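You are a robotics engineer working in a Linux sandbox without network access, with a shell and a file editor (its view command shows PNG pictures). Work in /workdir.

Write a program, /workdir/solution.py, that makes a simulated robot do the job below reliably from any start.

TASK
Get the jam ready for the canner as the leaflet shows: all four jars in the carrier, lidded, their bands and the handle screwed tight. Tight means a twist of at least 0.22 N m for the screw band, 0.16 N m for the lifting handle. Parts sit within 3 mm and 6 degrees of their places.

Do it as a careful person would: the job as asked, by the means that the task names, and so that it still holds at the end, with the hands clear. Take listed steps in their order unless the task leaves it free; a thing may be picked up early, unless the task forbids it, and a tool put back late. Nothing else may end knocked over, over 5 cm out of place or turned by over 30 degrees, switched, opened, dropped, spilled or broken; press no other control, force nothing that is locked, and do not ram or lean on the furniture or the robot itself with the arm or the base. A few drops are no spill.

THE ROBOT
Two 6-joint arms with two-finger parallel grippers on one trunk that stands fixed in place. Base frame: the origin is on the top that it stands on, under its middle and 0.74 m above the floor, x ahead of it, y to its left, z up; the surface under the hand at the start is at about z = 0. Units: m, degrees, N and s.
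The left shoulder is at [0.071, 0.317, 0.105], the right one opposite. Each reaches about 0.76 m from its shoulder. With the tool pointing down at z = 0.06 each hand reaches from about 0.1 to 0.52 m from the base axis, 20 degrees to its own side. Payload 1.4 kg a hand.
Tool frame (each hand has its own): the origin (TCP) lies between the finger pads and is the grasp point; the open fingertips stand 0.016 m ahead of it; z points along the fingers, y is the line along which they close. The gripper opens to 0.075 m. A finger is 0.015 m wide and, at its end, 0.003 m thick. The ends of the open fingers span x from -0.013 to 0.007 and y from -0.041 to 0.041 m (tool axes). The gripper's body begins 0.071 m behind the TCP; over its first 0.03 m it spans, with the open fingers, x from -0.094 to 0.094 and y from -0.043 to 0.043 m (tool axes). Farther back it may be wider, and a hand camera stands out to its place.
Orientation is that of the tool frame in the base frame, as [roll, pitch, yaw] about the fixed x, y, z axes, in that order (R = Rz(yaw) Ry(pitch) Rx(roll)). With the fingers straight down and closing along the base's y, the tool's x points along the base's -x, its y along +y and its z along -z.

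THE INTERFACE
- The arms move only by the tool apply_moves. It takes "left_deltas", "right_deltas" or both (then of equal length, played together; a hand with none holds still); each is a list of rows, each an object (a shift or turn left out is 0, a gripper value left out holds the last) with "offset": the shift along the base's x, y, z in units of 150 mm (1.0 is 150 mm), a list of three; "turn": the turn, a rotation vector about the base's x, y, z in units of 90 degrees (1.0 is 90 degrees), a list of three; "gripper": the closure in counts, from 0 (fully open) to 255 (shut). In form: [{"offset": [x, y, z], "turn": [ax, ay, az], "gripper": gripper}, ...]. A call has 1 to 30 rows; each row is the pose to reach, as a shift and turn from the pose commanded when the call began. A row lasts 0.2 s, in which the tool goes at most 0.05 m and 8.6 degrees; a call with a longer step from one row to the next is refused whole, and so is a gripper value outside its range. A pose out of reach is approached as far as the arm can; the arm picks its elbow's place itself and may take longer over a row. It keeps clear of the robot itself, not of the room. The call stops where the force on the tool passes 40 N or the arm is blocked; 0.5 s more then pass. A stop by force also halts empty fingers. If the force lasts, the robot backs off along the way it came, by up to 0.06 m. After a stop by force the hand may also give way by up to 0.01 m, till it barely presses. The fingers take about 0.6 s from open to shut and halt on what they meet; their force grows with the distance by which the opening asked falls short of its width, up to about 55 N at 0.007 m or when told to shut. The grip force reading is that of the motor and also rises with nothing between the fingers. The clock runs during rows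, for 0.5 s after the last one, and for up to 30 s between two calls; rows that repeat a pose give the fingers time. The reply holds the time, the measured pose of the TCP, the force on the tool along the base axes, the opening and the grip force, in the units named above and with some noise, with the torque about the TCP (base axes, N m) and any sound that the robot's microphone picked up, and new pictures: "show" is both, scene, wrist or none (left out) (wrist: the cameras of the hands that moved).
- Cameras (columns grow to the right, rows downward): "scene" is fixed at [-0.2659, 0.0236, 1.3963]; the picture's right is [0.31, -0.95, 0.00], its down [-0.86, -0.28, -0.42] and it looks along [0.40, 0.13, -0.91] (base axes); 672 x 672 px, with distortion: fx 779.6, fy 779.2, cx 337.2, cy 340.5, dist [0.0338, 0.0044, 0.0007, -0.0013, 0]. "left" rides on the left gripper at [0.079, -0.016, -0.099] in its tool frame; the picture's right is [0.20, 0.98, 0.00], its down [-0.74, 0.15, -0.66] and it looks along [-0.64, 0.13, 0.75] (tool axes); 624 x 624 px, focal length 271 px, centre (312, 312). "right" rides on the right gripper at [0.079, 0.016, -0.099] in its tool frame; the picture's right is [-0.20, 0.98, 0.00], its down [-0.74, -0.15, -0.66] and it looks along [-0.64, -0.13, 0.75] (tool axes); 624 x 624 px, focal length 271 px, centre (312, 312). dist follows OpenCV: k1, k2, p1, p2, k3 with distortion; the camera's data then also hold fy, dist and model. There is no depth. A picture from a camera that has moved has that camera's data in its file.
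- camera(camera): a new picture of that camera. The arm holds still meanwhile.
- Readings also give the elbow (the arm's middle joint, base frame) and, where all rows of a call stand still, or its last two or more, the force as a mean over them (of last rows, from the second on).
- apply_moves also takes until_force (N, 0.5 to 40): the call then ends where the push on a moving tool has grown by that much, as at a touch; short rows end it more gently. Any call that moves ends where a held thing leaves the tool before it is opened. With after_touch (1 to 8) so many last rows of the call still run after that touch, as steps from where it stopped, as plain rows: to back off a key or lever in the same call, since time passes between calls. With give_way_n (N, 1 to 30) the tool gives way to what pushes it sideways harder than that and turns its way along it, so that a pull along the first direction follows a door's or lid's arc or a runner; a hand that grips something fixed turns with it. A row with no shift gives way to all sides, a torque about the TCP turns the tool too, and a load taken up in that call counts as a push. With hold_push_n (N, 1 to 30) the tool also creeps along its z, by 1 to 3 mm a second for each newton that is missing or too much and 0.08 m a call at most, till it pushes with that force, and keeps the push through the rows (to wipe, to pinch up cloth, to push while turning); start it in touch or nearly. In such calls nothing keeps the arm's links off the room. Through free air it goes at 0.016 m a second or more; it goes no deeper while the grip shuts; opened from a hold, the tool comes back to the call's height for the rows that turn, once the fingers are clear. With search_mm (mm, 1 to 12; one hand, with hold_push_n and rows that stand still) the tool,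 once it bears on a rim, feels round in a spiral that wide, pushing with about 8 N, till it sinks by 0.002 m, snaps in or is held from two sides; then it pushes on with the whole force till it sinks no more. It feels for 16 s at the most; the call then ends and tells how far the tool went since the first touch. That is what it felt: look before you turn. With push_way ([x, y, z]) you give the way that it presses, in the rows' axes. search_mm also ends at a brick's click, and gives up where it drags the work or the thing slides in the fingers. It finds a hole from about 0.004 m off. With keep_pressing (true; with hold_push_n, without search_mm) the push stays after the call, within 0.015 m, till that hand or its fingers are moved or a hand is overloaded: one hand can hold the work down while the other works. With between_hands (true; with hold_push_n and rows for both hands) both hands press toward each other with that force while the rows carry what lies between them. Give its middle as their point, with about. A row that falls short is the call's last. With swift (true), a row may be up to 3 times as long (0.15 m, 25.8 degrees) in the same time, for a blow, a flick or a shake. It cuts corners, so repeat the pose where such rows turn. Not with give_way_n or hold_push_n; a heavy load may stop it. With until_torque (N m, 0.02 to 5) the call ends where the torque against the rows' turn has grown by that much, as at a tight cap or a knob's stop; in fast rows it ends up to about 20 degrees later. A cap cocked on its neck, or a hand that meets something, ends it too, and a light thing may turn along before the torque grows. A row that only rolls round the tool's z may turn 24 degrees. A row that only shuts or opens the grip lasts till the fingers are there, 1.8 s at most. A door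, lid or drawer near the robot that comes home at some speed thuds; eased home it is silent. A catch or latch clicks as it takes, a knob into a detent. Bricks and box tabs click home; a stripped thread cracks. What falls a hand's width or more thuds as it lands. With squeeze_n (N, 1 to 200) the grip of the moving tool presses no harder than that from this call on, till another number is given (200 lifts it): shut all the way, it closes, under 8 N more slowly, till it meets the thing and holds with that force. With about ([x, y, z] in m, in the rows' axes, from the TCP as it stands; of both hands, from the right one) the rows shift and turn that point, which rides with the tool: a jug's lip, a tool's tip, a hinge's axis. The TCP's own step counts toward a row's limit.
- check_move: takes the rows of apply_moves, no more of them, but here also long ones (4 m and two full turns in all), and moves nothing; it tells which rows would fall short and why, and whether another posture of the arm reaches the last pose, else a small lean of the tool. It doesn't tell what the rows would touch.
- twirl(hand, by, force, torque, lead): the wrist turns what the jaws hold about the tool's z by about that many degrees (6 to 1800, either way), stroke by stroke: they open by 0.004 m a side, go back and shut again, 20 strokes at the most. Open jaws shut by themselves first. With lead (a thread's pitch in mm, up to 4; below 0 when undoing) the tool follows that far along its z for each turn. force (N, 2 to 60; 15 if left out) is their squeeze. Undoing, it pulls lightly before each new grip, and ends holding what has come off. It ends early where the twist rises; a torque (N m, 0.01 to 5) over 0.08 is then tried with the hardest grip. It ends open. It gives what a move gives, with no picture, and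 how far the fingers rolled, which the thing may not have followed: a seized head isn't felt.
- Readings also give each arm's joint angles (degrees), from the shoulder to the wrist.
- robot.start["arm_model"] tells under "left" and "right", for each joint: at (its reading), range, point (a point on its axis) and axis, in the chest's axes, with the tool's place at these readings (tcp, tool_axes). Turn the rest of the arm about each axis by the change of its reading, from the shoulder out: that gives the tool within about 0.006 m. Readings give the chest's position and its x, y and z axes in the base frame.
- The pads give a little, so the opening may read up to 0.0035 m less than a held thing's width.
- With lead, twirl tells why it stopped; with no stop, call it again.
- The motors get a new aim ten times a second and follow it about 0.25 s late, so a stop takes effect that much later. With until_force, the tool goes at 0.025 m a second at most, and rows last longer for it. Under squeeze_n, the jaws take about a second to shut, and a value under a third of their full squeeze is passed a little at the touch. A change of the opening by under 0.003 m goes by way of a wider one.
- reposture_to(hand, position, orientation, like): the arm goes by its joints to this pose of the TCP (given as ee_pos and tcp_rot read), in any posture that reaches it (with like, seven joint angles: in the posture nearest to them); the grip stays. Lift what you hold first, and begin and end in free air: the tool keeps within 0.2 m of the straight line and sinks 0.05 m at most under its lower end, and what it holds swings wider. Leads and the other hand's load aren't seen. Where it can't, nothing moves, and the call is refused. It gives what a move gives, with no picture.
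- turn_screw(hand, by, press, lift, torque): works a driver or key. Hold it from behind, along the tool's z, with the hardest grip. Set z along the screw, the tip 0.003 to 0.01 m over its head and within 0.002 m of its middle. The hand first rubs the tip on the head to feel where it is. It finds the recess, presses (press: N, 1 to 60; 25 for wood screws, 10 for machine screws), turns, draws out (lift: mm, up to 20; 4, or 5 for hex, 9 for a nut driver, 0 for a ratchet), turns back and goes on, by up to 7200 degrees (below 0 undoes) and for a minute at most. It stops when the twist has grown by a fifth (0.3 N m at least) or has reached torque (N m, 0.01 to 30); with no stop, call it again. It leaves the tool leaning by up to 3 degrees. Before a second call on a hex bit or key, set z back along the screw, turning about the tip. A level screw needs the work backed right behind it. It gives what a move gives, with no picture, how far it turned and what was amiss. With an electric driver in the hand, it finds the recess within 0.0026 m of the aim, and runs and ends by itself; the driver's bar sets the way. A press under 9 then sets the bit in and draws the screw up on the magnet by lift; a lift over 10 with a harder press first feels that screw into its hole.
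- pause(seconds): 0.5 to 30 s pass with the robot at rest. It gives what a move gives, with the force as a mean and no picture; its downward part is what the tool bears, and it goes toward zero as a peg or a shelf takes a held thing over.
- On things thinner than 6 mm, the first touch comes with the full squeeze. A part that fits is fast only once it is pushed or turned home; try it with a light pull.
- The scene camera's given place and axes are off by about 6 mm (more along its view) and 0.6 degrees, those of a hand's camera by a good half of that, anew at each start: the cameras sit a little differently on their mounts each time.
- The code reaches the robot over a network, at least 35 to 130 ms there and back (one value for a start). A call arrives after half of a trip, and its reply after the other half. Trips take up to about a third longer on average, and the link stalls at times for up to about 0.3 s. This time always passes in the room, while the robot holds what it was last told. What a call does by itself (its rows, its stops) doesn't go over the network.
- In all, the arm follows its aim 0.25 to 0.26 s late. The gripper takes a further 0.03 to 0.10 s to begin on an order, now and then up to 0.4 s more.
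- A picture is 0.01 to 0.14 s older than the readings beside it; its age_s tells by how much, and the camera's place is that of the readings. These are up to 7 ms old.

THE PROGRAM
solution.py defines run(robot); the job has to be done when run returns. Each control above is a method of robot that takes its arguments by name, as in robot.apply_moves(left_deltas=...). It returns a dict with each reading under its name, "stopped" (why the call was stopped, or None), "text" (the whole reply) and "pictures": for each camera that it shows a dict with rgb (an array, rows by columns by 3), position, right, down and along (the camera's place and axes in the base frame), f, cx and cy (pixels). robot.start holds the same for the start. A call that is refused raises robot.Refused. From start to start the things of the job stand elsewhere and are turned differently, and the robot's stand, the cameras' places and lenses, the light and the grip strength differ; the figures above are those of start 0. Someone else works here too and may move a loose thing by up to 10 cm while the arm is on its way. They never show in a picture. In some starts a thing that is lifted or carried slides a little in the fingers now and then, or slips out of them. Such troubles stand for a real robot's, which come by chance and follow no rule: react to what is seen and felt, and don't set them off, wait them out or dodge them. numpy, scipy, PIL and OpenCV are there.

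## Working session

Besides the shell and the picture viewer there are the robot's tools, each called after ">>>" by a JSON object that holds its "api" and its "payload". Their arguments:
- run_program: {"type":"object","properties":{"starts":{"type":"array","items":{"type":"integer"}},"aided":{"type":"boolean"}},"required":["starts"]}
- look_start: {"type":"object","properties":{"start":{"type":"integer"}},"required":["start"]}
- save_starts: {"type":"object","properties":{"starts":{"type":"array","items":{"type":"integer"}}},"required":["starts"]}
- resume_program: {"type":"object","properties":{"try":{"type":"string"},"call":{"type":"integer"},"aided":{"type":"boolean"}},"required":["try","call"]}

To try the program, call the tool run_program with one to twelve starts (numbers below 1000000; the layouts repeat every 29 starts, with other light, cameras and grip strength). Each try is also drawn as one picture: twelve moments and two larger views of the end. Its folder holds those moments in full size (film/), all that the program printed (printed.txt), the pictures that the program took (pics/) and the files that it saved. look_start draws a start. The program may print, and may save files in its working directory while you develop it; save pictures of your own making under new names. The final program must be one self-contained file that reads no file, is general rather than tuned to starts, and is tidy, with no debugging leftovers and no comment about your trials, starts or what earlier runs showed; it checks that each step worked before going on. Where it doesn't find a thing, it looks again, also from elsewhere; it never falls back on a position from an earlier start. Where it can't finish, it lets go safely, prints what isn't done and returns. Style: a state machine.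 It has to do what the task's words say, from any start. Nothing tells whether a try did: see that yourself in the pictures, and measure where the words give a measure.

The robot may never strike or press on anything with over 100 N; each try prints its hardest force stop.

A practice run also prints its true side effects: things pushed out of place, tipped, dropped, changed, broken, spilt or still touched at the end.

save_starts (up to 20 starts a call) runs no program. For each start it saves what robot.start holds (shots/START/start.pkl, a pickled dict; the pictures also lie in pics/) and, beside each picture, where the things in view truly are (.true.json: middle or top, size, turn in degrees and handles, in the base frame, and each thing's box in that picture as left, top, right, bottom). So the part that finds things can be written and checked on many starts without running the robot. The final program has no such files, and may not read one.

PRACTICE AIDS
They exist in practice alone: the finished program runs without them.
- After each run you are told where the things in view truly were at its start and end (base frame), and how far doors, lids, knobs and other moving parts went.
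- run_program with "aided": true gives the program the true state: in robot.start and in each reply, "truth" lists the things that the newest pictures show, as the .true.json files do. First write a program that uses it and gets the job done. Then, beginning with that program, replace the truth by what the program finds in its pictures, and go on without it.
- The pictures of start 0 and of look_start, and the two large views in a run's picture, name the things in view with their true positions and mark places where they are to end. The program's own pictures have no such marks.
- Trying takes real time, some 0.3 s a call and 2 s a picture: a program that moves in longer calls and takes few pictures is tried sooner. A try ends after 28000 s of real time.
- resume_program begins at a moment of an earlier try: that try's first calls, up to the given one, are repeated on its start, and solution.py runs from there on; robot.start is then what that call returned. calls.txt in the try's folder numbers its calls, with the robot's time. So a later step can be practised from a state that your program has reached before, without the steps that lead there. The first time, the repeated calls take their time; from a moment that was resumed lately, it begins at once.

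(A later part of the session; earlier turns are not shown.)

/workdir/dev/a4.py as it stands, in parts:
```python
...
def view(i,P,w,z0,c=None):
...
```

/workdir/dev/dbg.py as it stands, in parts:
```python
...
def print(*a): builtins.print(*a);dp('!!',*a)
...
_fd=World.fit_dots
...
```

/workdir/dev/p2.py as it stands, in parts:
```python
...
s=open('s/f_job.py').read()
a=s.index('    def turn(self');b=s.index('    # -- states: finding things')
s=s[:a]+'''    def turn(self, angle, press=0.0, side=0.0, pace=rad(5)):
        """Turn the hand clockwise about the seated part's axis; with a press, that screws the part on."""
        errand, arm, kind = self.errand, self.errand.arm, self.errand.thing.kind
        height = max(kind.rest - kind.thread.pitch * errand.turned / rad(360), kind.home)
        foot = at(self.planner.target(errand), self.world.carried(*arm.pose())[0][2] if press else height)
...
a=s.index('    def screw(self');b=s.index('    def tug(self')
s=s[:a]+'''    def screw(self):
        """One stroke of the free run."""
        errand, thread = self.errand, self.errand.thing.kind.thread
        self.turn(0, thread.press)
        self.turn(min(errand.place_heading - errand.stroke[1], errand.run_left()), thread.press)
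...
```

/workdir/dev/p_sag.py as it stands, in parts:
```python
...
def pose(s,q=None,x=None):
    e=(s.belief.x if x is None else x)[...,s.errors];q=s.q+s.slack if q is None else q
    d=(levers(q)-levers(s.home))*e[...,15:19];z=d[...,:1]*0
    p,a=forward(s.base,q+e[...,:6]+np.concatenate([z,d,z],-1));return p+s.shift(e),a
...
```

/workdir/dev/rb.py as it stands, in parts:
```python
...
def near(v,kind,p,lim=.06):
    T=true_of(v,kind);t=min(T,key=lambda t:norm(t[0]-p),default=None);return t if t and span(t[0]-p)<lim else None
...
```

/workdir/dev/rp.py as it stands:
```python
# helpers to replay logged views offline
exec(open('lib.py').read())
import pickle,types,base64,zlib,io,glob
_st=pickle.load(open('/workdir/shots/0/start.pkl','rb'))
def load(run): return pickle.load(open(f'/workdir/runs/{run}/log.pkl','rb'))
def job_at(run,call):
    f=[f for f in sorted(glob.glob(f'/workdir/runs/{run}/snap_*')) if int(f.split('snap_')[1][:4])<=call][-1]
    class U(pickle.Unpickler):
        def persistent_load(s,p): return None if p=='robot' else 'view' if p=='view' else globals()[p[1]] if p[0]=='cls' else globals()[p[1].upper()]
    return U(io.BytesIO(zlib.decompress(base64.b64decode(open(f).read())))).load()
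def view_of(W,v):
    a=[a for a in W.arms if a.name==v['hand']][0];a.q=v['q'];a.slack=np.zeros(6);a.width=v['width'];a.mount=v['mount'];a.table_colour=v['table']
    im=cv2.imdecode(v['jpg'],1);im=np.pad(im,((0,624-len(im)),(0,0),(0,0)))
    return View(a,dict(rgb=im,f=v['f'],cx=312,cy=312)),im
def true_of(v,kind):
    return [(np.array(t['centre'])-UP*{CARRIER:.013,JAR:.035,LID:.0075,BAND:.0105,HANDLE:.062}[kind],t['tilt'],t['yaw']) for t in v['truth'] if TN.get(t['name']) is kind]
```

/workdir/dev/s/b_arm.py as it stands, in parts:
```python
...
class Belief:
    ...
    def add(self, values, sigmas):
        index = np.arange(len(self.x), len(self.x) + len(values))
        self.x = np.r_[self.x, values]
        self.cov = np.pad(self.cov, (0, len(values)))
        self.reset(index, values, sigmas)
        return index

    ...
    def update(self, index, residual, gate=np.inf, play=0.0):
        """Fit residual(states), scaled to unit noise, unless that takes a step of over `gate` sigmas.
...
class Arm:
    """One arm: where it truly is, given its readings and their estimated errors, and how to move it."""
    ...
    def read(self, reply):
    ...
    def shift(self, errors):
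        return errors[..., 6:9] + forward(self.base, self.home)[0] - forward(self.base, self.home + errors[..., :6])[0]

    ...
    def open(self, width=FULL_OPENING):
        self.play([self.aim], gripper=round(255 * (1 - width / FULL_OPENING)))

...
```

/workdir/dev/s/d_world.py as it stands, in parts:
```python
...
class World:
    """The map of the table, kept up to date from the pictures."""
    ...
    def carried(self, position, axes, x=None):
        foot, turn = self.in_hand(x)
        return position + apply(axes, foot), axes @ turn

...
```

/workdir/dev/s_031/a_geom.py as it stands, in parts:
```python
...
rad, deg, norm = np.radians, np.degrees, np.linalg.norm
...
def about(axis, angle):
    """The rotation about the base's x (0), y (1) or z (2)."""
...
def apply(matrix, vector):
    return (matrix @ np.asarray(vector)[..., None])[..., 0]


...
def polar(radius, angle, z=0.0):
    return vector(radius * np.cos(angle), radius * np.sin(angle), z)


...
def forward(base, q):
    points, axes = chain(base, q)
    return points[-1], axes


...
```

View /tmp/m0.png

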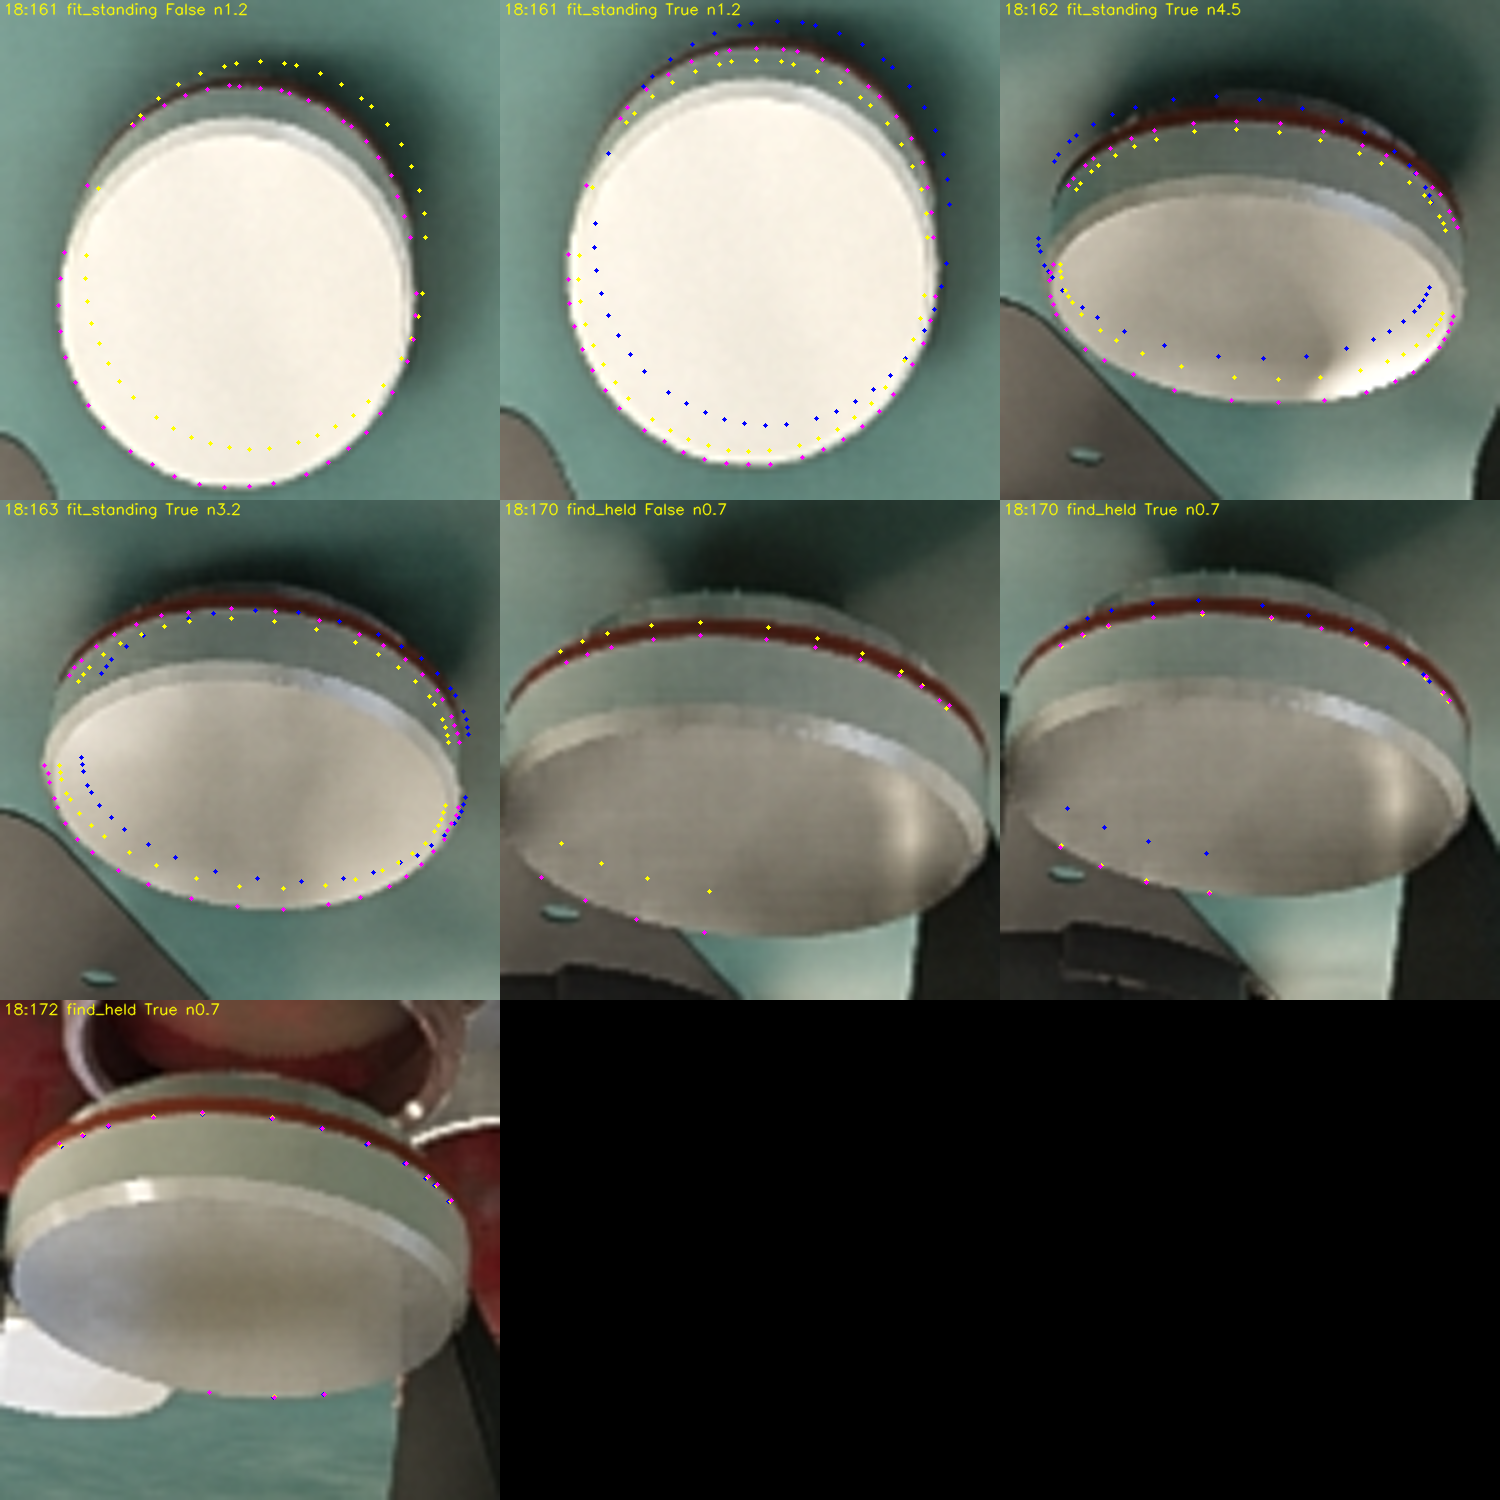

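```bash
cd /workdir/dev; cat p_sag.py; cat > p_prior.py <<'EOF'
import inspect
_fh=World.find_held;_fd=World.fit_dots;PR={}
def fd(s,view,marks,fewest):
    r=_fd(s,view,marks,fewest)
    if r and len(marks.points)>=10: PR[id(s),view.arm.name]=(s.belief.x[view.arm.errors].copy(),view.q.copy())
    return r
World.fit_dots=fd
def fh(s,view):
    r=_fh(s,view);fr=inspect.currentframe()
    while fr.f_code.co_name!='replay': fr=fr.f_back
    L=fr.f_locals;a=view.arm
    if r and (id(s),a.name) in PR:
        x=s.belief.x.copy();x[a.errors],q0=PR[id(s),a.name]
        p,R=s.carried(*a.pose(None,x));t=near(L['v'],s.held,p)
        if t: L['r'].update(prior=(p-t[0])*1e3,q=a.q.copy(),q0=q0,base=a.base,now=(s.carried(*a.pose())[0]-t[0])*1e3,p=p,slack=a.slack.copy(),x=x[a.errors])
    return r
World.find_held=fh
EOF
(time python rb.py pr 031_start14,031_start15,031_start16,031_start17,031_start18,031_start20,031_start22,031_start23,031_start24,031_start34,031_start36,024_start0,024_start1,024_start2,024_start3,024_start6,024_start9,024_start10 p_prior.py) 2>&1 | sed 's/031_start/n/g' | cut -c1-900
```

```text
_ai=Arm.__init__
def ai(s,robot,name,belief):
    _ai(s,robot,name,belief);s.errors=np.r_[s.errors,belief.add(rad([.9,1,.5,.5]),rad([.3,.4,.2,.2]))]
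Arm.__init__=ai
def levers(q):
    e=.264*np.sin(q[...,1]);f=.252*np.sin(q[...,1]+q[...,2]-.24);p=q[...,1]+q[...,2]+q[...,3]-np.pi
    return np.stack([1.5*e+f,f,-np.sin(p),-np.sin(q[...,4])],-1)
def pose(s,q=None,x=None):
    e=(s.belief.x if x is None else x)[...,s.errors];q=s.q+s.slack if q is None else q
    d=(levers(q)-levers(s.home))*e[...,15:19];z=d[...,:1]*0
    p,a=forward(s.base,q+e[...,:6]+np.concatenate([z,d,z],-1));return p+s.shift(e),a
Arm.pose=pose
ARM_PLAY=np.r_[ARM_PLAY,0,0,0,0]
jar 73 mean [ 0.   0.3 -0.2] sd [0.7 0.6 1. ] rms xy 0.99 worst [('0:106', 2.2), ('n18:120', 2.0), ('1:98', 1.8), ('1:78', 1.7), ('0:101', 1.7)]
    not found [] tilt off [('0:106', 1.1, 5)]
lid 72 mean [ 0.1 -0.1 -0.3] sd [1.6 0.7 1.4] rms xy 1.73 worst [('10:175', 10.7), ('1:154', 2.8), ('2:135', 2.5), ('n17:153', 2.2), ('6:184', 2.1)]
    not found ['n15:172', 'n15:174', '3:181', '10:173'] tilt off []
band 78 mean [ 0.3 -0.3 -0.2] sd [0.8 0.8 1.7] rms xy 1.23 worst [('n14:441', 3.6), ('n20:414', 2.9), ('n16:457', 2.4), ('n22:363', 2.2), ('3:244', 2.2)]
    not found ['n14:439', 'n18:486', 'n18:487', 'n18:496', 'n18:497', 'n18:507', 'n18:509', 'n18:519', 'n18:520', 'n18:529'] tilt off [('n18:344', 2.1, 5), ('n18:486', 1.0, 27), ('n18:487', 0.4, 27), ('n18:496', 2.4, 35), ('n18:497', 0.6, 37), ('n18:507', 0.4, 37), ('n18:509', 0.3, 37), ('n18:519', 1.0, 37), ('n18:520', 0.4, 37), ('n18:529', 1.7, 35), ('n18:530', 18.5, 38)]
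handle 21 mean [-1.3  0.3  0.4] sd [1.2 0.6 1. ] rms xy 1.95 worst [('2:456', 3.6), ('2:471', 3.3), ('2:446', 3.3), ('2:465', 3.2), ('n15:536', 3.1)]
    not found [] tilt off [('n15:534', 2.0, 5)]
no carrier ['n14:504', '2:446', '2:471']
unseen [('n14:113', 'jar'), ('n16:139', 'jar'), ('n16:149', 'jar'), ('n16:155', 'jar'), ('n16:163', 'jar'), ('n16:175', 'jar'), ('n16:183', 'jar'), ('n16:195', 'jar'), ('n16:203', 'jar'), ('n16:214', 'jar'), ('n18:164', 'lid'), ('10:168', 'lid'), ('10:169', 'lid')]
ghosts [('n16:239', [('handle', array([171.,  41.]))]), ('n18:247', [('band', array([ 314., -307.]))]), ('n22:112', [('band', array([ 165., -365.]))]), ('n34:38', [('band', array([309., 466.]))]), ('1:233', [('lid', array([231., 224.]))]), ('2:531', [('handle', array([181.,  12.]))]), ('2:556', [('handle', array([182.,  10.]))]), ('10:118', [('lid', array([ 134., -169.]))])]
check alarms [('n18:178', 'lid', True, True, 0), ('n18:180', 'lid', False, True, 0), ('n18:653', 'band', True, True, 0), ('3:189', 'lid', True, True, 10), ('6:196', 'lid', True, True, 12)]
fits 4371 mean step^2 4.67 gated 159
errors mean [ 0.   0.5 -0.1  0.1  0.1 -0.1  0.3 -0.4 -1.2  2.1  0.2 -1.   0.  -0.1  0.1] 
 sd [0.5 0.3 0.5 2.1 1.7 2.  2.6 1.7 1.9 2.7 2.3 2.8 0.4 0.3 0.3]
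grip [ 0.1 -0.  -0.3] [1.7 0.1 1.7]

real	3m15.136s
user	6m13.595s
sys	0m4.698s
```

```bash
cd /workdir/dev; cat > /tmp/an.py <<'EOF'
import pickle,sys,numpy as np
exec(open('/workdir/dev/s/a_geom.py').read())
np.set_printoptions(precision=1,suppress=True,linewidth=200)
R=[r for r in pickle.load(open(f'/tmp/rb_{sys.argv[1]}.pkl','rb')) if 'prior' in r and r['state']=='lift' and abs(r['prior']).max()<25 and r['p'][2]<.04]
print(len(R))
def rt(r,k):
    u=polar(1,r['q'][0]);e=r[k];return np.array([e@u,np.cross(u,e)[2],e[2]])
E=np.array([rt(r,'prior') for r in R]);N=np.array([rt(r,'now') for r in R]);rr=np.array([r['r'] for r in R]);q1=deg(np.array([r['q'][0] for r in R]))
for lo,hi in((0,.2),(.2,.27),(.27,.34),(.34,.4),(.4,.45),(.45,.6)):
    m=(rr>lo)&(rr<=hi);print(lo,hi,m.sum(),'prior',E[m].mean(0),E[m].std(0),'now',N[m].mean(0),N[m].std(0))
for lo,hi in((-130,-70),(-70,-45),(-45,-20),(-20,20),(20,45),(45,70),(70,130)):
    m=(q1>lo)&(q1<=hi);print(lo,hi,m.sum(),E[m].mean(0),E[m].std(0))
for i in np.argsort(-abs(E[:,2]))[:25]: r=R[i];print(r['run'],r['call'],r['kind'],r['hand'],'r%.0f'%(r['r']*1e3),deg(r['q']),'from',deg(r['q0'][:1]),E[i],N[i])
EOF
python /tmp/an.py pr
```

```text
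281
0 0.2 39 prior [-0.6 -0.2  0.1] [2.6 2.  1.4] now [-0.2 -0.5  0.3] [3.  2.3 1.3]
0.2 0.27 43 prior [-1.   0.1  0.4] [2.8 1.9 1.6] now [-0.8 -0.4  0.3] [2.7 2.1 0.8]
0.27 0.34 46 prior [-1.2 -0.5  0.4] [2.2 2.9 2. ] now [-1.  -1.   0.3] [2.2 2.5 1.1]
0.34 0.4 62 prior [-0.9 -1.2  0.8] [2.1 2.6 2.2] now [-0.9 -1.3  0.3] [2.  2.6 1.3]
0.4 0.45 38 prior [-0.3 -0.5  0.7] [2.3 2.2 2.1] now [ 0.1 -0.9  0.7] [2.  2.2 1.2]
0.45 0.6 53 prior [-0.3 -1.1  1.8] [2.8 2.1 2.9] now [ 0.2 -1.1  0.6] [2.6 1.9 1.6]
-130 -70 24 [-0.1 -2.4  3.7] [1.8 1.4 2.7]
-70 -45 75 [-0.2 -2.3  2. ] [1.8 2.2 1.3]
-45 -20 40 [-0.7 -1.   0.3] [2.1 2.  1.5]
-20 20 69 [-1.5  0.2 -1.1] [2.5 1.8 1.6]
20 45 49 [-0.8  0.9 -0.1] [3.3 2.  1.6]
45 70 17 [-0.8  1.6  1.2] [2.9 1.8 1.2]
70 130 7 [0.5 1.3 2.6] [1.8 1.9 1.7]
031_start22 134 lid left r492 [-72.5  49.9  50.7  65.3   6.5  21.9] from [-15.2] [-2.  -1.9 10.5] [-0.3 -0.2  0.6]
031_start18 170 lid left r496 [-78.1  40.2  70.1  49.2 -19.1 -38.4] from [-5.7] [ 1.  -3.6  9.7] [ 0.5 -3.5  6. ]
031_start22 122 lid left r485 [-70.5  40.1  69.1  49.5   1.8   2.6] from [-15.2] [-0.5 -2.1  8.6] [-0.2 -2.3  5.8]
031_start18 262 band left r397 [-72.3  29.   86.3  54.3  -0.   -1.3] from [-21.2] [-1.1 -4.7  6.4] [-2.  -4.   1.8]
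031_start24 266 band right r436 [12.8 34.7 79.8 51.1 -0.5  0.6] from [46.5] [-3.6 -0.6 -6.1] [0.8 0.3 0.4]
031_start20 163 lid right r390 [17.8 25.1 93.4 47.7 -0.9 -1. ] from [43.9] [-2.6  1.5 -6. ] [-1.4  0.2 -1.3]
024_start3 179 lid left r426 [-79.1  23.5  96.6  34.8 -20.8 -38.8] from [-0.9] [-1.  -4.3  6. ] [-1.5 -4.2  4.2]
031_start24 432 band right r465 [23.2 41.8 67.1 56.6 -0.6  0.8] from [46.5] [-3.8 -1.6 -5.8] [ 0.8  1.8 -1. ]
031_start22 225 band left r383 [-65.   25.4  92.1  53.7  13.5  51.7] from [-19.1] [-1.5 -9.1  5.7] [-3.5 -5.  -0.1]
031_start16 46 jar right r424 [71.1 29.4 80.1 54.5 -0.3 -3.4] from [-0.3] [0.7 3.8 5.4] [1.  4.1 2. ]
031_start15 154 lid left r505 [-71.5  45.3  61.1  51.5   0.   -1.6] from [-23.3] [ 0.6 -1.9  5.1] [ 0.8 -3.6  3.3]
031_start18 479 band left r483 [-49.2  43.4  64.6  59.7 -17.2 -49.6] from [-8.8] [-2.  -2.5  5.1] [3.7 0.9 2.3]
031_start22 444 band left r335 [-66.   11.1 111.9  44.   19.1  53.9] from [-9.5] [-1.  -7.9  5. ] [-0.6 -7.7 -0.4]
031_start18 193 lid right r295 [ 17.3   7.8 117.4  47.2  -7.9 -51.4] from [43.3] [-1.7  5.1 -4.9] [-2.3 -1.9  0.7]
031_start20 121 lid left r359 [-66.9  17.4 102.3  44.7  -0.2  -0. ] from [-19.6] [-1.  -3.9  4.5] [-0.7 -3.2  1.4]
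024_start9 359 band right r521 [-50.5  51.9  47.3  63.3 -13.6 -39.8] from [17.6] [ 0.7 -2.   4.4] [ 4.1 -2.4 -0.6]
024_start10 290 band left r453 [-68.7  36.8  76.   56.2  17.8  50.8] from [-11.2] [ 1.5 -5.7  4.3] [ 2.1 -4.4  3. ]
024_start1 381 band right r397 [-13.9  21.3  97.2  42.3   0.3  -1.9] from [75.9] [-0.7  0.3 -4.2] [-0.8  0.3 -3.2]
031_start36 294 band left r515 [-61.1  45.7  60.5  50.9  -0.6  -0.2] from [-27.4] [ 2.3 -4.6  4.1] [ 3.1 -4.8  1.5]
031_start24 342 band right r246 [-34.4  -6.1 131.4  40.9  -0.8  -0.6] from [46.5] [-3.7  5.8 -4.1] [ 3.7 -2.1  0.2]
024_start6 181 lid left r540 [-77.1  47.9  58.1  44.6   2.5   0.2] from [-5.3] [-3.9 -2.5  4.1] [-2.9 -3.   3.1]
031_start20 141 lid left r437 [-79.1  23.8  95.9  34.1 -15.6 -30.1] from [-41.2] [ 1.5 -3.   4.1] [ 2.5 -3.1  3.1]
024_start0 217 band left r458 [-67.4  41.7  65.9  62.1  10.5  47.4] from [-19.5] [-0.7 -1.5  4.1] [-0.7 -1.9  1.9]
031_start16 122 jar right r392 [ 80.1  17.1 100.1  46.6  31.1  60.7] from [33.8] [1.4 0.4 4. ] [1.5 0.3 3.5]
024_start2 382 band right r314 [  2.6  10.3 114.   43.1  -1.1   0.8] from [63.3] [-2.6 -1.3 -4. ] [-0.8 -3.2 -2.2]
```

```bash
cd /workdir/dev; cat > p_tilt.py <<'EOF'
exec(open('p_prior.py').read())
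_ai=Arm.__init__
def ai(s,robot,name,belief):
    _ai(s,robot,name,belief);s.errors=np.r_[s.errors,belief.add(rad([0,0]),rad([.6,.8]))]
Arm.__init__=ai
def pose(s,q=None,x=None):
    e=(s.belief.x if x is None else x)[...,s.errors];q=s.q+s.slack if q is None else q
    p,a=forward(s.base,q+e[...,:6]);p=p+s.shift(e);T=about(0,e[...,15])@about(1,e[...,16]);h=forward(s.base,s.home)[0]
    return h+apply(T,p-h),T@a
Arm.pose=pose
ARM_PLAY=np.r_[ARM_PLAY,0,0]
EOF
RUNS=031_start14,031_start15,031_start16,031_start17,031_start18,031_start20,031_start22,031_start23,031_start24,031_start34,031_start36,024_start0,024_start1,024_start2,024_start3,024_start6,024_start9,024_start10; echo $RUNS > runs.txt
python rb.py tilt $RUNS p_tilt.py >/dev/null; python rs.py tilt v 2>&1 | sed 's/031_start/n/g' | cut -c1-400; python /tmp/an.py tilt | head -24
```

```text
jar 73 mean [ 0.   0.2 -0.5] sd [0.7 0.6 0.9] rms xy 0.93 worst [('0:106', 2.1), ('0:101', 1.8), ('1:78', 1.6), ('n17:100', 1.6), ('n23:45', 1.4)]
    not found [] tilt off [('0:106', 0.9, 5)]
lid 72 mean [-0.4 -0.2  0.1] sd [0.8 0.6 0.6] rms xy 1.09 worst [('n16:326', 2.7), ('2:135', 2.4), ('n17:193', 2.1), ('1:154', 1.9), ('n34:215', 1.9)]
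    not found ['n15:174', '3:181'] tilt off []
band 78 mean [-0.5 -0.2  0.4] sd [3.5 0.5 1.5] rms xy 3.59 worst [('n18:530', 21.7), ('n18:520', 21.5), ('n14:441', 3.8), ('n34:481', 2.2), ('6:427', 1.5)]
    not found ['n14:439', 'n18:486', 'n18:487', 'n18:496', 'n18:497', 'n18:507', 'n18:509', 'n18:519', 'n18:529', 'n18:530'] tilt off [('n18:344', 2.3, 5), ('n18:486', 1.0, 27), ('n18:487', 0.6, 27), ('n18:496', 2.7, 35), ('n18:497', 0.8, 37), ('n18:507', 0.0, 37), ('n18:509', 0.3, 37), ('n18:519', 0.9, 37), ('n18:520', 12.2, 37), ('n18:529', 14.0, 35), ('n18:530', 11.9, 38)]
handle 21 mean [-1.6  0.2  0.3] sd [1.  0.6 0.8] rms xy 2.02 worst [('2:456', 3.5), ('2:471', 3.4), ('n15:536', 3.2), ('2:465', 3.0), ('2:446', 2.7)]
    not found [] tilt off []
no carrier ['n14:504', '2:446', '2:471']
unseen [('n14:113', 'jar'), ('n16:99', 'jar'), ('n16:106', 'jar'), ('n16:139', 'jar'), ('n16:149', 'jar'), ('n16:155', 'jar'), ('n16:163', 'jar'), ('n16:175', 'jar'), ('n16:183', 'jar'), ('n16:195', 'jar'), ('n16:203', 'jar'), ('n16:214', 'jar'), ('n18:164', 'lid')]
ghosts [('n16:239', [('handle', array([171.,  41.]))]), ('n34:38', [('band', array([308., 467.]))]), ('n34:72', [('band', array([307., 467.]))]), ('1:233', [('lid', array([232., 217.]))]), ('2:204', [('lid', array([ 395., -323.]))]), ('2:325', [('lid', array([ 388., -309.]))]), ('2:326', [('lid', array([ 390., -310.]))]), ('2:506', [('handle', array([182.,  10.]))]), ('2:531', [('handle', array([1
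check alarms [('n18:178', 'lid', True, True, 0), ('n18:180', 'lid', False, True, 0), ('n18:182', 'lid', True, True, 0), ('3:189', 'lid', True, True, 10), ('6:196', 'lid', True, True, 12)]
fits 4327 mean step^2 2.78 gated 72
errors mean [ 0.   0.8 -0.1  0.1  0.2 -0.1 -0.8  0.2 -0.3  0.9  0.  -1.9 -0.   0.1  0.   0.  -0.9] 
 sd [0.4 0.3 0.5 2.1 1.6 2.1 2.2 1.4 0.9 2.8 2.2 2.6 0.2 0.3 0.2 0.2 0.4]
grip [-0.4 -0.  -0.9] [1.5 0.1 2.4]
start14 [-0.3  0.7 -0.2 -3.7  0.3  1.6] [-1.   0.5  0.6  4.  -1.9 -1.6] [-0.  -0.8] [0. 0.]
start14 [ 0.4  0.9  0.2  3.  -1.5  1.5] [-2.  -0.  -0.  -2.   2.6 -1.5] [ 0.1 -1.2] [0.1 0.1]
start15 [-0.1  1.1 -0.3  0.3 -0.3  1.8] [ 0.2  3.2 -0.1 -3.7 -2.1 -0.2] [ 0.1 -0.9] [0. 0.]
start15 [-0.3  1.2  0.3  1.1  1.3  1.4] [ 0.9  0.1 -1.2  6.  -1.4 -1.7] [-0.1 -1.4] [0.1 0.1]
start16 [-0.1  0.8 -1.3 -3.  -0.2 -2. ] [ 0.2  4.4  1.1  1.9  2.  -5.9] [ 0.2 -0.3] [0.1 0.1]
start16 [-0.1  1.   0.2  0.8  0.5  2.8] [-0.1  0.6 -0.6 -1.6 -3.2 -1. ] [ 0.2 -1.2] [0.  0.1]
start17 [ 0.1  1.  -0.5 -1.8  1.1  0.3] [-2.9  0.6  1.6  3.8 -4.7 -2.8] [ 0.1 -0.8] [0.  0.1]
start17 [ 0.   0.6 -0.   1.2  0.5 -2.9] [-0.1 -1.5 -0.4  3.3  0.2 -2.8] [-0.  -0.6] [0.1 0.1]
start18 [-0.1  1.3  0.2 -1.7 -0.7 -0.6] [ 0.4  1.1 -0.5 -0.1  1.5 -0.8] [ 0.2 -1.5] [0. 0.]
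start18 [ 0.5  1.   0.4 -1.4 -2.3  0.3] [-1.8 -0.3  0.  -0.3  0.6 -1.5] [-0.  -1.2] [0.1 0.1]
start20 [0.2 1.2 0.2 1.  0.1 0.6] [-3.7  0.4  0.5 -2.7  1.8  0.1] [ 0.2 -1.4] [0.1 0.1]
start20 [-0.   1.3  0.1 -2.1  1.1  0.6] [ 0.2 -0.7 -2.2 -1.5  0.8 -1.9] [-0.2 -1.2] [0.1 0.1]
start22 [ 1.1  1.   0.8 -1.4 -2.3 -2.8] [-4.4 -0.8 -0.6  1.4  1.9  2.1] [ 0.4 -1.4] [0. 0.]
start22 [-0.1  0.3 -0.4  2.2  1.9  1.2] [ 1.2  0.6 -1.   3.  -0.6 -7.4] [-0.4 -0.3] [0.1 0.1]
start23 [-0.8  0.2 -0.2  2.8  4.1 -0.3] [-3.5  0.2 -0.6 -4.3  3.3 -0.1] [ 0. -0.] [0.1 0.1]
start23 [ 0.2  0.7 -0.1  1.3  1.6  4.5] [ 0.7 -1.1  0.4  1.4  3.4  1.1] [ 0.  -0.9] [0.  0.1]
start24 [ 0.   0.8 -1.4 -3.4 -1.4  3.1] [-3.2 -0.4  0.1  3.9 -0.9 -6.6] [ 0.5 -0.3] [0. 0.]
start24 [-0.3  0.8 -1.1 -0.1  0.7 -0.7] [-2.9  1.4 -0.4  2.1  3.8 -4.2] [-0.1 -0.5] [0.1 0.1]
start34 [-0.8  0.8 -0.1 -0.8  4.   1.6] [-2.9  1.4  0.6 -2.4 -1.3  3.2] [-0.1 -0.5] [0.1 0.1]
start34 [ 0.4  0.8  0.5  1.4 -1.8 -1.4] [ 1.8 -0.3 -0.2  0.5 -0.8 -2.3] [ 0.3 -1. ] [0.1 0.1]
start36 [ 0.1  1.1  0.1 -0.5  0.2 -0.2] [-3.4 -1.3  0.4  3.9 -0.3 -1.5] [ 0.2 -1.1] [0. 0.]
start36 [-0.5  1.   0.3 -0.5  2.4 -1.6] [ 0.4 -2.  -1.2 -2.9 -0.4 -4.3] [-0.3 -1. ] [0.1 0.1]
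start0 [-0.1  0.6 -0.3  1.1  0.5  0.8] [-0.3  0.1 -0.3  0.9  0.2 -4.8] [ 0.1 -0.7] [0. 0.]
start0 [ 0.5  0.2  0.1 -0.9 -1.7  1.7] [ 0.9 -0.3 -2.2  1.  -2.4 -1.6] [-0.2 -0.4] [0.1 0.1]
start1 [-0.1  0.8 -0.   2.1  0.4  0.9] [-1.8  3.   0.9 -0.9 -1.2 -1.6] [ 0.1 -0.8] [0.1 0.1]
start1 [ 0.4  1.   0.1  3.4 -0.   2.4] [-0.7 -1.2 -0.2 -3.4  1.1  2. ] [-0.2 -1. ] [0.1 0.1]
start2 [ 0.4  0.4 -0.7  3.5  1.2 -5.9] [-4.3  1.6 -1.1  3.3 -4.1 -5.5] [0.2 0. ] [0. 0.]
start2 [ 0.2  0.9 -0.1 -2.5  0.9 -2.2] [ 1.9 -1.4  0.6  7.3  2.5 -3.4] [-0.2 -0.8] [0.1 0.1]
start3 [ 0.   0.7  0.3  2.9  1.6 -0.3] [-4.8  2.   0.  -1.4  1.5  2.5] [ 0.1 -1. ] [0. 0.]
start3 [ 0.2  0.7  0.6  2.   2.  -0.8] [ 0.8 -0.6 -0.1  0.9  2.4 -0.2] [-0.1 -0.9] [0.2 0.1]
start6 [ 0.   0.8 -0.  -0.2 -2.3  0.2] [ 6.1  1.4 -0.5  1.7  1.1 -5.6] [ 0.1 -1. ] [0. 0.]
start6 [ 0.   0.4  0.2  0.8 -2.6 -1.4] [-0.5 -0.3  0.1  3.  -4.9 -2.6] [-0.1 -0.6] [0.1 0.1]
start9 [-0.   0.5  0.3  3.4 -0.8 -4.6] [ 0.2 -0.5  1.  -0.5 -2.7 -4.1] [ 0.7 -0.9] [0.2 0.1]
start9 [-0.1  1.  -0.3  0.3 -0.9  0.1] [-2.3 -1.1 -1.7 -0.4  1.3  2.6] [ 0.1 -1.1] [0. 0.]
start10 [-0.   1.2 -0.4 -3.2 -1.  -2.2] [ 2.   0.7 -0.3  2.5  1.8 -3.2] [ 0.1 -1.2] [0. 0.]
start10 [-0.1  0.7  0.5 -3.1  0.5  0. ] [-0.4 -0.7 -2.   3.   0.4 -1.2] [-0.3 -0.9] [0.1 0.1]
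283
0 0.2 40 prior [-0.7 -0.5  0. ] [3.  1.9 0.7] now [-0.8 -0.4 -0.1] [3.  1.9 1. ]
0.2 0.27 42 prior [-0.4 -0.2  0.4] [2.6 1.8 0.8] now [-0.6 -0.4 -0. ] [2.4 1.8 0.5]
0.27 0.34 47 prior [-0.8 -0.3  0.3] [1.8 2.1 0.9] now [-1.  -0.4  0. ] [1.9 2.  0.6]
0.34 0.4 63 prior [-0.2 -0.6  0.2] [1.6 1.7 0.8] now [-0.5 -0.6  0. ] [1.7 1.7 0.7]
0.4 0.45 37 prior [ 0.3 -0.5  0.6] [2.1 1.9 1.2] now [ 0.2 -0.5  0.4] [2.  1.9 0.7]
0.45 0.6 54 prior [ 0.4 -0.2  1. ] [2.3 1.8 1.1] now [ 0.4 -0.4  0.3] [2.1 1.8 0.7]
-130 -70 25 [ 0.1 -0.7  0.5] [1.6 1.3 1. ]
-70 -45 75 [ 0.2 -1.   0.2] [1.4 1.8 0.7]
-45 -20 40 [ 0.2 -0.6  0.5] [2.1 2.2 1. ]
-20 20 69 [-0.5 -0.3  0.6] [2.3 1.6 1.2]
20 45 49 [-0.7  0.2  0.5] [3.1 1.8 1. ]
45 70 17 [-0.9  0.8  0.2] [3.2 2.  0.7]
70 130 8 [-0.   0.6  0.5] [1.8 1.5 1.3]
031_start16 231 jar left r504 [  3.1  55.6  50.2  75.1 -33.1  98.7] from [-71.] [1.4 2.8 4.1] [1.6 1.8 0.6]
031_start36 430 band right r431 [-7.7 32.2 82.5 50.  -2.5  0.4] from [46.4] [ 2.2 -2.2  4.1] [ 0.1 -3.6  1. ]
031_start24 432 band right r462 [23.2 41.8 67.1 56.6 -0.6  0.8] from [46.5] [-3.1 -3.4 -3.4] [-1.9  2.2 -1.3]
031_start16 46 jar right r424 [71.1 29.4 80.1 54.5 -0.3 -3.4] from [-0.3] [1.1 2.1 3.4] [1.1 2.9 0.9]
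031_start22 158 lid right r323 [  2.8  10.  113.2  45.9   9.5  48.4] from [46.5] [-0.8 -1.2  3.2] [ 1.4 -0.5  1.1]
031_start22 122 lid left r488 [-70.5  40.1  69.1  49.5   1.8   2.6] from [-15.2] [ 0.3 -0.5  3.1] [ 0.5 -1.1  1.3]
031_start36 351 band right r236 [-31.7  -9.5 133.6  41.1  -2.6  -0.1] from [46.4] [ 4.8 -2.5  3.1] [ 2.5 -2.8  0.4]
031_start24 266 band right r433 [12.8 34.7 79.8 51.1 -0.5  0.6] from [46.5] [-2.7 -2.5 -3.1] [-2.3  0.2 -0.2]
031_start15 356 band right r434 [ 5.  31.4 83.2 48.5 -1.6 -2.3] from [65.] [-0.9  1.3  2.7] [-0.3 -0.8  1.1]
024_start2 112 lid left r492 [-36.8  45.6  58.5  57.8  -1.4   5.3] from [-20.6] [ 0.7 -2.4  2.6] [-0.9 -3.3  0.9]
```

```bash
cd /workdir/dev && ls && wc -l s/* && cat build.sh && cat s/a_geom.py s/a2_kinds.py
```

```text
a1.py
a10.py
a11.py
a12.py
a13.py
a2.py
a3.py
a4.py
a5.py
a6.py
a7.py
a8.py
a9.py
base.py
build.sh
c1.py
c2.py
c3.py
c4.py
c5.py
cal.pkl
cams.pkl
dbg.py
draw.sh
ds.py
e1.py
e10.py
e11.py
e12.py
e13.py
e14.py
e2.py
e3.py
e4.py
e5.py
e6.py
e7.py
e8.py
e9.py
ed.py
exp.py
exp2.py
held.sh
kin.py
kin0.py
lab.py
lay.py
lib.py
mk.sh
mock.py
mock2.py
obs.pkl
p
p1.py
p2.py
p_dbg.py
p_draw.py
p_h2.py
p_held.py
p_j.py
p_prior.py
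p_sag.py
p_tilt.py
pl1.py
pnp.py
pnp_core.py
rb.py
res.sh
rp.py
rs.py
runs.txt
s
s_023
s_024
s_030
s_031
s_031pre
sheet.py
t1.py
t10.py
t11.py
t12.py
t13.py
t14.py
t15.py
t16.py
t17.py
t18.py
t19.py
t2.py
t20.py
t21.py
t22.py
t23.py
t24.py
t25.py
t26.py
t3.py
t4.py
t5.py
t6.py
t7.py
t8.py
t9.py
tw.py
v1.py
v2.py
v3.py
vs.py
w1.py
w2.py
w3.py
x.py
xr.py
y.py
   58 s/a2_kinds.py
  138 s/a_geom.py
  180 s/b_arm.py
  199 s/c_view.py
  219 s/d_world.py
  313 s/e_plan.py
  369 s/f_job.py
 1476 total
#!/bin/bash
# build.sh            -> final file;  build.sh dev [extra.py] -> with the debugging tail
cd /workdir/dev
cat s/a_geom.py s/a2_kinds.py s/b_arm.py s/c_view.py s/d_world.py s/e_plan.py s/f_job.py > ../solution.py
if [ "$1" = dev ]; then
  echo "KEEP=True;YAWS=VERB=False;SNAP=STOP=HOOK=None;MORE=''" >> ../solution.py
  [ -n "$2" ] && cat "$2" >> ../solution.py
  cat dbg.py >> ../solution.py
fi
python -m py_compile ../solution.py && wc -l ../solution.py
"""Get the jam ready for the canner: jars into the carrier, lids on, bands and handle screwed tight.

The hand cameras find the parts and, on the carrier's pattern of dots, the errors of the arms.
A state machine then fetches one part after another, places it, screws it on and checks it.
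Lengths are in metres, angles in radians, forces in newtons.
"""
from collections import Counter
from dataclasses import dataclass, field, replace
from itertools import product

import cv2
import numpy as np
from scipy.spatial.transform import Rotation

rad, deg, norm = np.radians, np.degrees, np.linalg.norm
UP = np.array([0.0, 0.0, 1.0])
DOWN = np.diag([-1.0, 1.0, -1.0])


# ---------------------------------------------------------------- geometry (single values or arrays of them)

def about(axis, angle):
    """The rotation about the base's x (0), y (1) or z (2)."""
    i, j = (axis + 1) % 3, (axis + 2) % 3
    matrix = np.zeros(np.shape(angle) + (3, 3))
    matrix[..., axis, axis] = 1
    matrix[..., i, i] = matrix[..., j, j] = np.cos(angle)
    matrix[..., j, i], matrix[..., i, j] = np.sin(angle), -np.sin(angle)
    return matrix


def rot(vector):
    return Rotation.from_rotvec(np.array(vector, float)).as_matrix()


def rotvec(matrix):
    return Rotation.from_matrix(matrix).as_rotvec()


def undo(matrix):
    return np.swapaxes(matrix, -1, -2)


def apply(matrix, vector):
    return (matrix @ np.asarray(vector)[..., None])[..., 0]


def vector(x, y, z):
    return np.stack(np.broadcast_arrays(x, y, z), -1).astype(float)


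def at(point, z):
    return vector(point[..., 0], point[..., 1], z)


def polar(radius, angle, z=0.0):
    return vector(radius * np.cos(angle), radius * np.sin(angle), z)


def bearing(point):
    return np.arctan2(point[..., 1], point[..., 0])


def span(point):
    return np.hypot(point[..., 0], point[..., 1])


def wrap(angle):
    return (angle + np.pi) % (2 * np.pi) - np.pi


def attitude(heading, lean):
    """Tool axes with a level line of closing, the fingers leaning toward the heading."""
    return about(2, heading) @ about(1, -np.asarray(lean)) @ DOWN


def heading_and_lean(axes):
    heading = bearing(axes[..., 1]) - np.pi / 2
    return heading, np.arctan2((axes[..., 2] * polar(1, heading)).sum(-1), -axes[..., 2, 2])


# ---------------------------------------------------------------- the arms' build

LOW, HIGH = rad([-148, -88, 2, -88, -88, -118]), rad([148, 118, 175, 88, 88, 118])
BACKLASH = rad([0.16, 0.05, 0.05, 0.05, 0.05, 0.05])
STIFFNESS = np.array([80.0, 80.0, 80.0, 10.0, 10.0, 10.0])
MOST_STRAIN = rad([8.3, 8.3, 8.3, 27.5, 27.5, 27.5])    # an aim farther beyond a joint's angle counts as a block
WRIST = np.array([0.044, 0.0, 0.1663])
FULL_OPENING = 0.075


def chain(base, q):
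    """Shoulder, elbow, forearm's end, wrist and TCP, and the tool's axes, for joint angles q."""
    axes = about(2, q[..., 0])
    shoulder = base + axes @ [0.02, 0, 0.105]
    axes = axes @ about(1, q[..., 1])
    elbow = shoulder + axes[..., 2] * 0.264
    axes = axes @ about(1, q[..., 2] - np.pi / 2)
    forearm = elbow + axes @ [0.245, 0, 0.06]
    axes = axes @ about(1, q[..., 3] - np.pi / 2)
    wrist = forearm - axes[..., 2] * 0.074
    axes = axes @ about(0, q[..., 4]) @ about(2, q[..., 5]) @ DOWN
    return (shoulder, elbow, forearm, wrist, wrist + axes @ WRIST), axes


def forward(base, q):
    points, axes = chain(base, q)
    return points[-1], axes


def inverse(base, position, axes):
    """Joint angles for a tool pose; where it is too far, those of the arm stretched out toward it."""
    wrist = position - axes @ WRIST - base
    swing = bearing(wrist)
    local = about(2, -swing) @ axes @ DOWN
    pitch = np.arctan2(local[..., 0, 2], local[..., 2, 2])
    out, up = span(wrist) - 0.02 + 0.074 * np.sin(pitch), wrist[..., 2] - 0.105 + 0.074 * np.cos(pitch)
    upper, lower = 0.264, np.hypot(0.245, 0.06)
    cosine = (out ** 2 + up ** 2 - upper ** 2 - lower ** 2) / (2 * upper * lower)
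    bend = np.arccos(np.clip(cosine, -1, np.cos(rad(4))))
    shoulder = np.arctan2(out, up) - np.arctan2(lower * np.sin(bend), upper + lower * np.cos(bend))
    elbow = bend + np.arctan2(0.06, 0.245)
    return np.stack([swing, shoulder, elbow, np.pi + pitch - shoulder - elbow,
                     np.arcsin(np.clip(-local[..., 1, 2], -1, 1)), np.arctan2(local[..., 1, 0], local[..., 1, 1])], -1)


def friction_lag(base, q, way):
    """How far each joint trails an aim that goes that way; the shoulder lifts the harder the farther the arm is out."""
    _, elbow, _, wrist, _ = chain(base, q)[0]
    lifting = max(0.75 + 3.5 * (span(wrist - base) + span(elbow - base) / 2 - 0.3), 0.4)
    return rad([0.27, lifting if way[1] < 0 else 0.66, 0.7, 0.65, 0.63, 0.63])


def margin(q):
    """Degrees left to the nearest joint limit or to a stretched elbow."""
    return deg(np.minimum(np.minimum(q - LOW, HIGH - q).min(-1), (q[..., 2] - rad(22)) / 2))


# ---------------------------------------------------------------- the things of the job

@dataclass(frozen=True)
class Thread:
    """How a part is screwed on."""
    pitch: float
    free_run: float     # the turn that ends shortly before it seats
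    press: float        # while it runs freely
    firm_press: float   # for the last twist, when this press and ...
    side: float         # ... this push against the pocket's wall keep what is below from turning along
    tight: float        # how much the twist must rise over that of the free run


@dataclass(frozen=True)
class Kind:
    """A round thing. Heights count from its foot."""
    name: str
    rings: tuple            # (radius, height) of the circles that make its outline
    colour: str
    contrast: tuple         # weights of red, green and blue that set it, or each circle, off from what lies behind
    backdrop: tuple = ("table",)
    cover: float = 0        # the least share of its top that shows its colour
    grip_height: float = 0  # where the pads take it ...
    pad: float = 0          # ... and with which part, counted from the TCP toward the fingertips
    squeeze: float = 0
    weight: float = 0
    entry: float = 0        # the height of its foot on the carrier where it begins to engage ...
    rest: float = 0         # ... where it comes to rest ...
    home: float = 0         # ... and where it is at the end
    thread: Thread = None

    @property
    def radius(self):
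        return max(radius for radius, _ in self.rings)

    @property
    def height(self):
        return max(height for _, height in self.rings)


CARRIER = Kind("carrier", ((0.1045, 0.0017), (0.1045, 0.0037)), "grey", (1, -0.5, -0.5))
JAR = Kind("jar", ((0.0258, 0.002), (0.0267, 0.050), (0.0225, 0.070)), "red", (1, -1, 0), ("table", "wood"),
           cover=0.35, grip_height=0.044, pad=0.004, squeeze=30, weight=1.5, entry=0.022, rest=0.005, home=0.005)
LID = Kind("lid", ((0.022, 0.0078), (0.022, 0.0142)), "white", ((-0.25, 0.6, 0), (0.5, 0.2, 0)),
           cover=0.65, grip_height=0.012, pad=0.0125, squeeze=15, entry=0.075, rest=0.0695, home=0.0695)
BAND = Kind("band", ((0.0255, 0.0), (0.0258, 0.0195), (0.0245, 0.021)), "gold", (0.5, 0.5, -1),
            cover=0.25, grip_height=0.013, pad=0.008, squeeze=20, entry=0.0845, rest=0.0705, home=0.065,
            thread=Thread(0.004, rad(430), press=20, firm_press=28, side=22, tight=0.2))
HANDLE = Kind("handle", ((0.016, 0.1075), (0.016, 0.1205), (0.013, 0.124)), "black", (0, -0.6, 0), ("table", "wood", "red"),
              cover=0.4, grip_height=0.113, pad=0.004, squeeze=30, entry=0.026, rest=0.022, home=0.018,
              thread=Thread(0.001, rad(1380), press=10, firm_press=14, side=0, tight=0.18))
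PARTS = (JAR, LID, BAND, HANDLE)
RIMS = {LID: LID, BAND: replace(BAND, rings=((0.0258, 0.0185), (0.0254, 0.021)), contrast=(0.8, 0.1, -0.7))}   # as seen on a jar
POCKET_CIRCLE, POCKET_TOP, COLLAR_HEIGHT = 0.066, 0.022, 0.0258
DOTS = np.array([polar(radius, k * np.pi / 2, 0.005) for k in range(4) for radius in (0.040, 0.056, 0.072)])
LEAFLET_WIDTH, LEAFLET_HEIGHT, LEAFLET_LEAN = 0.42, 0.27, rad(22)
```

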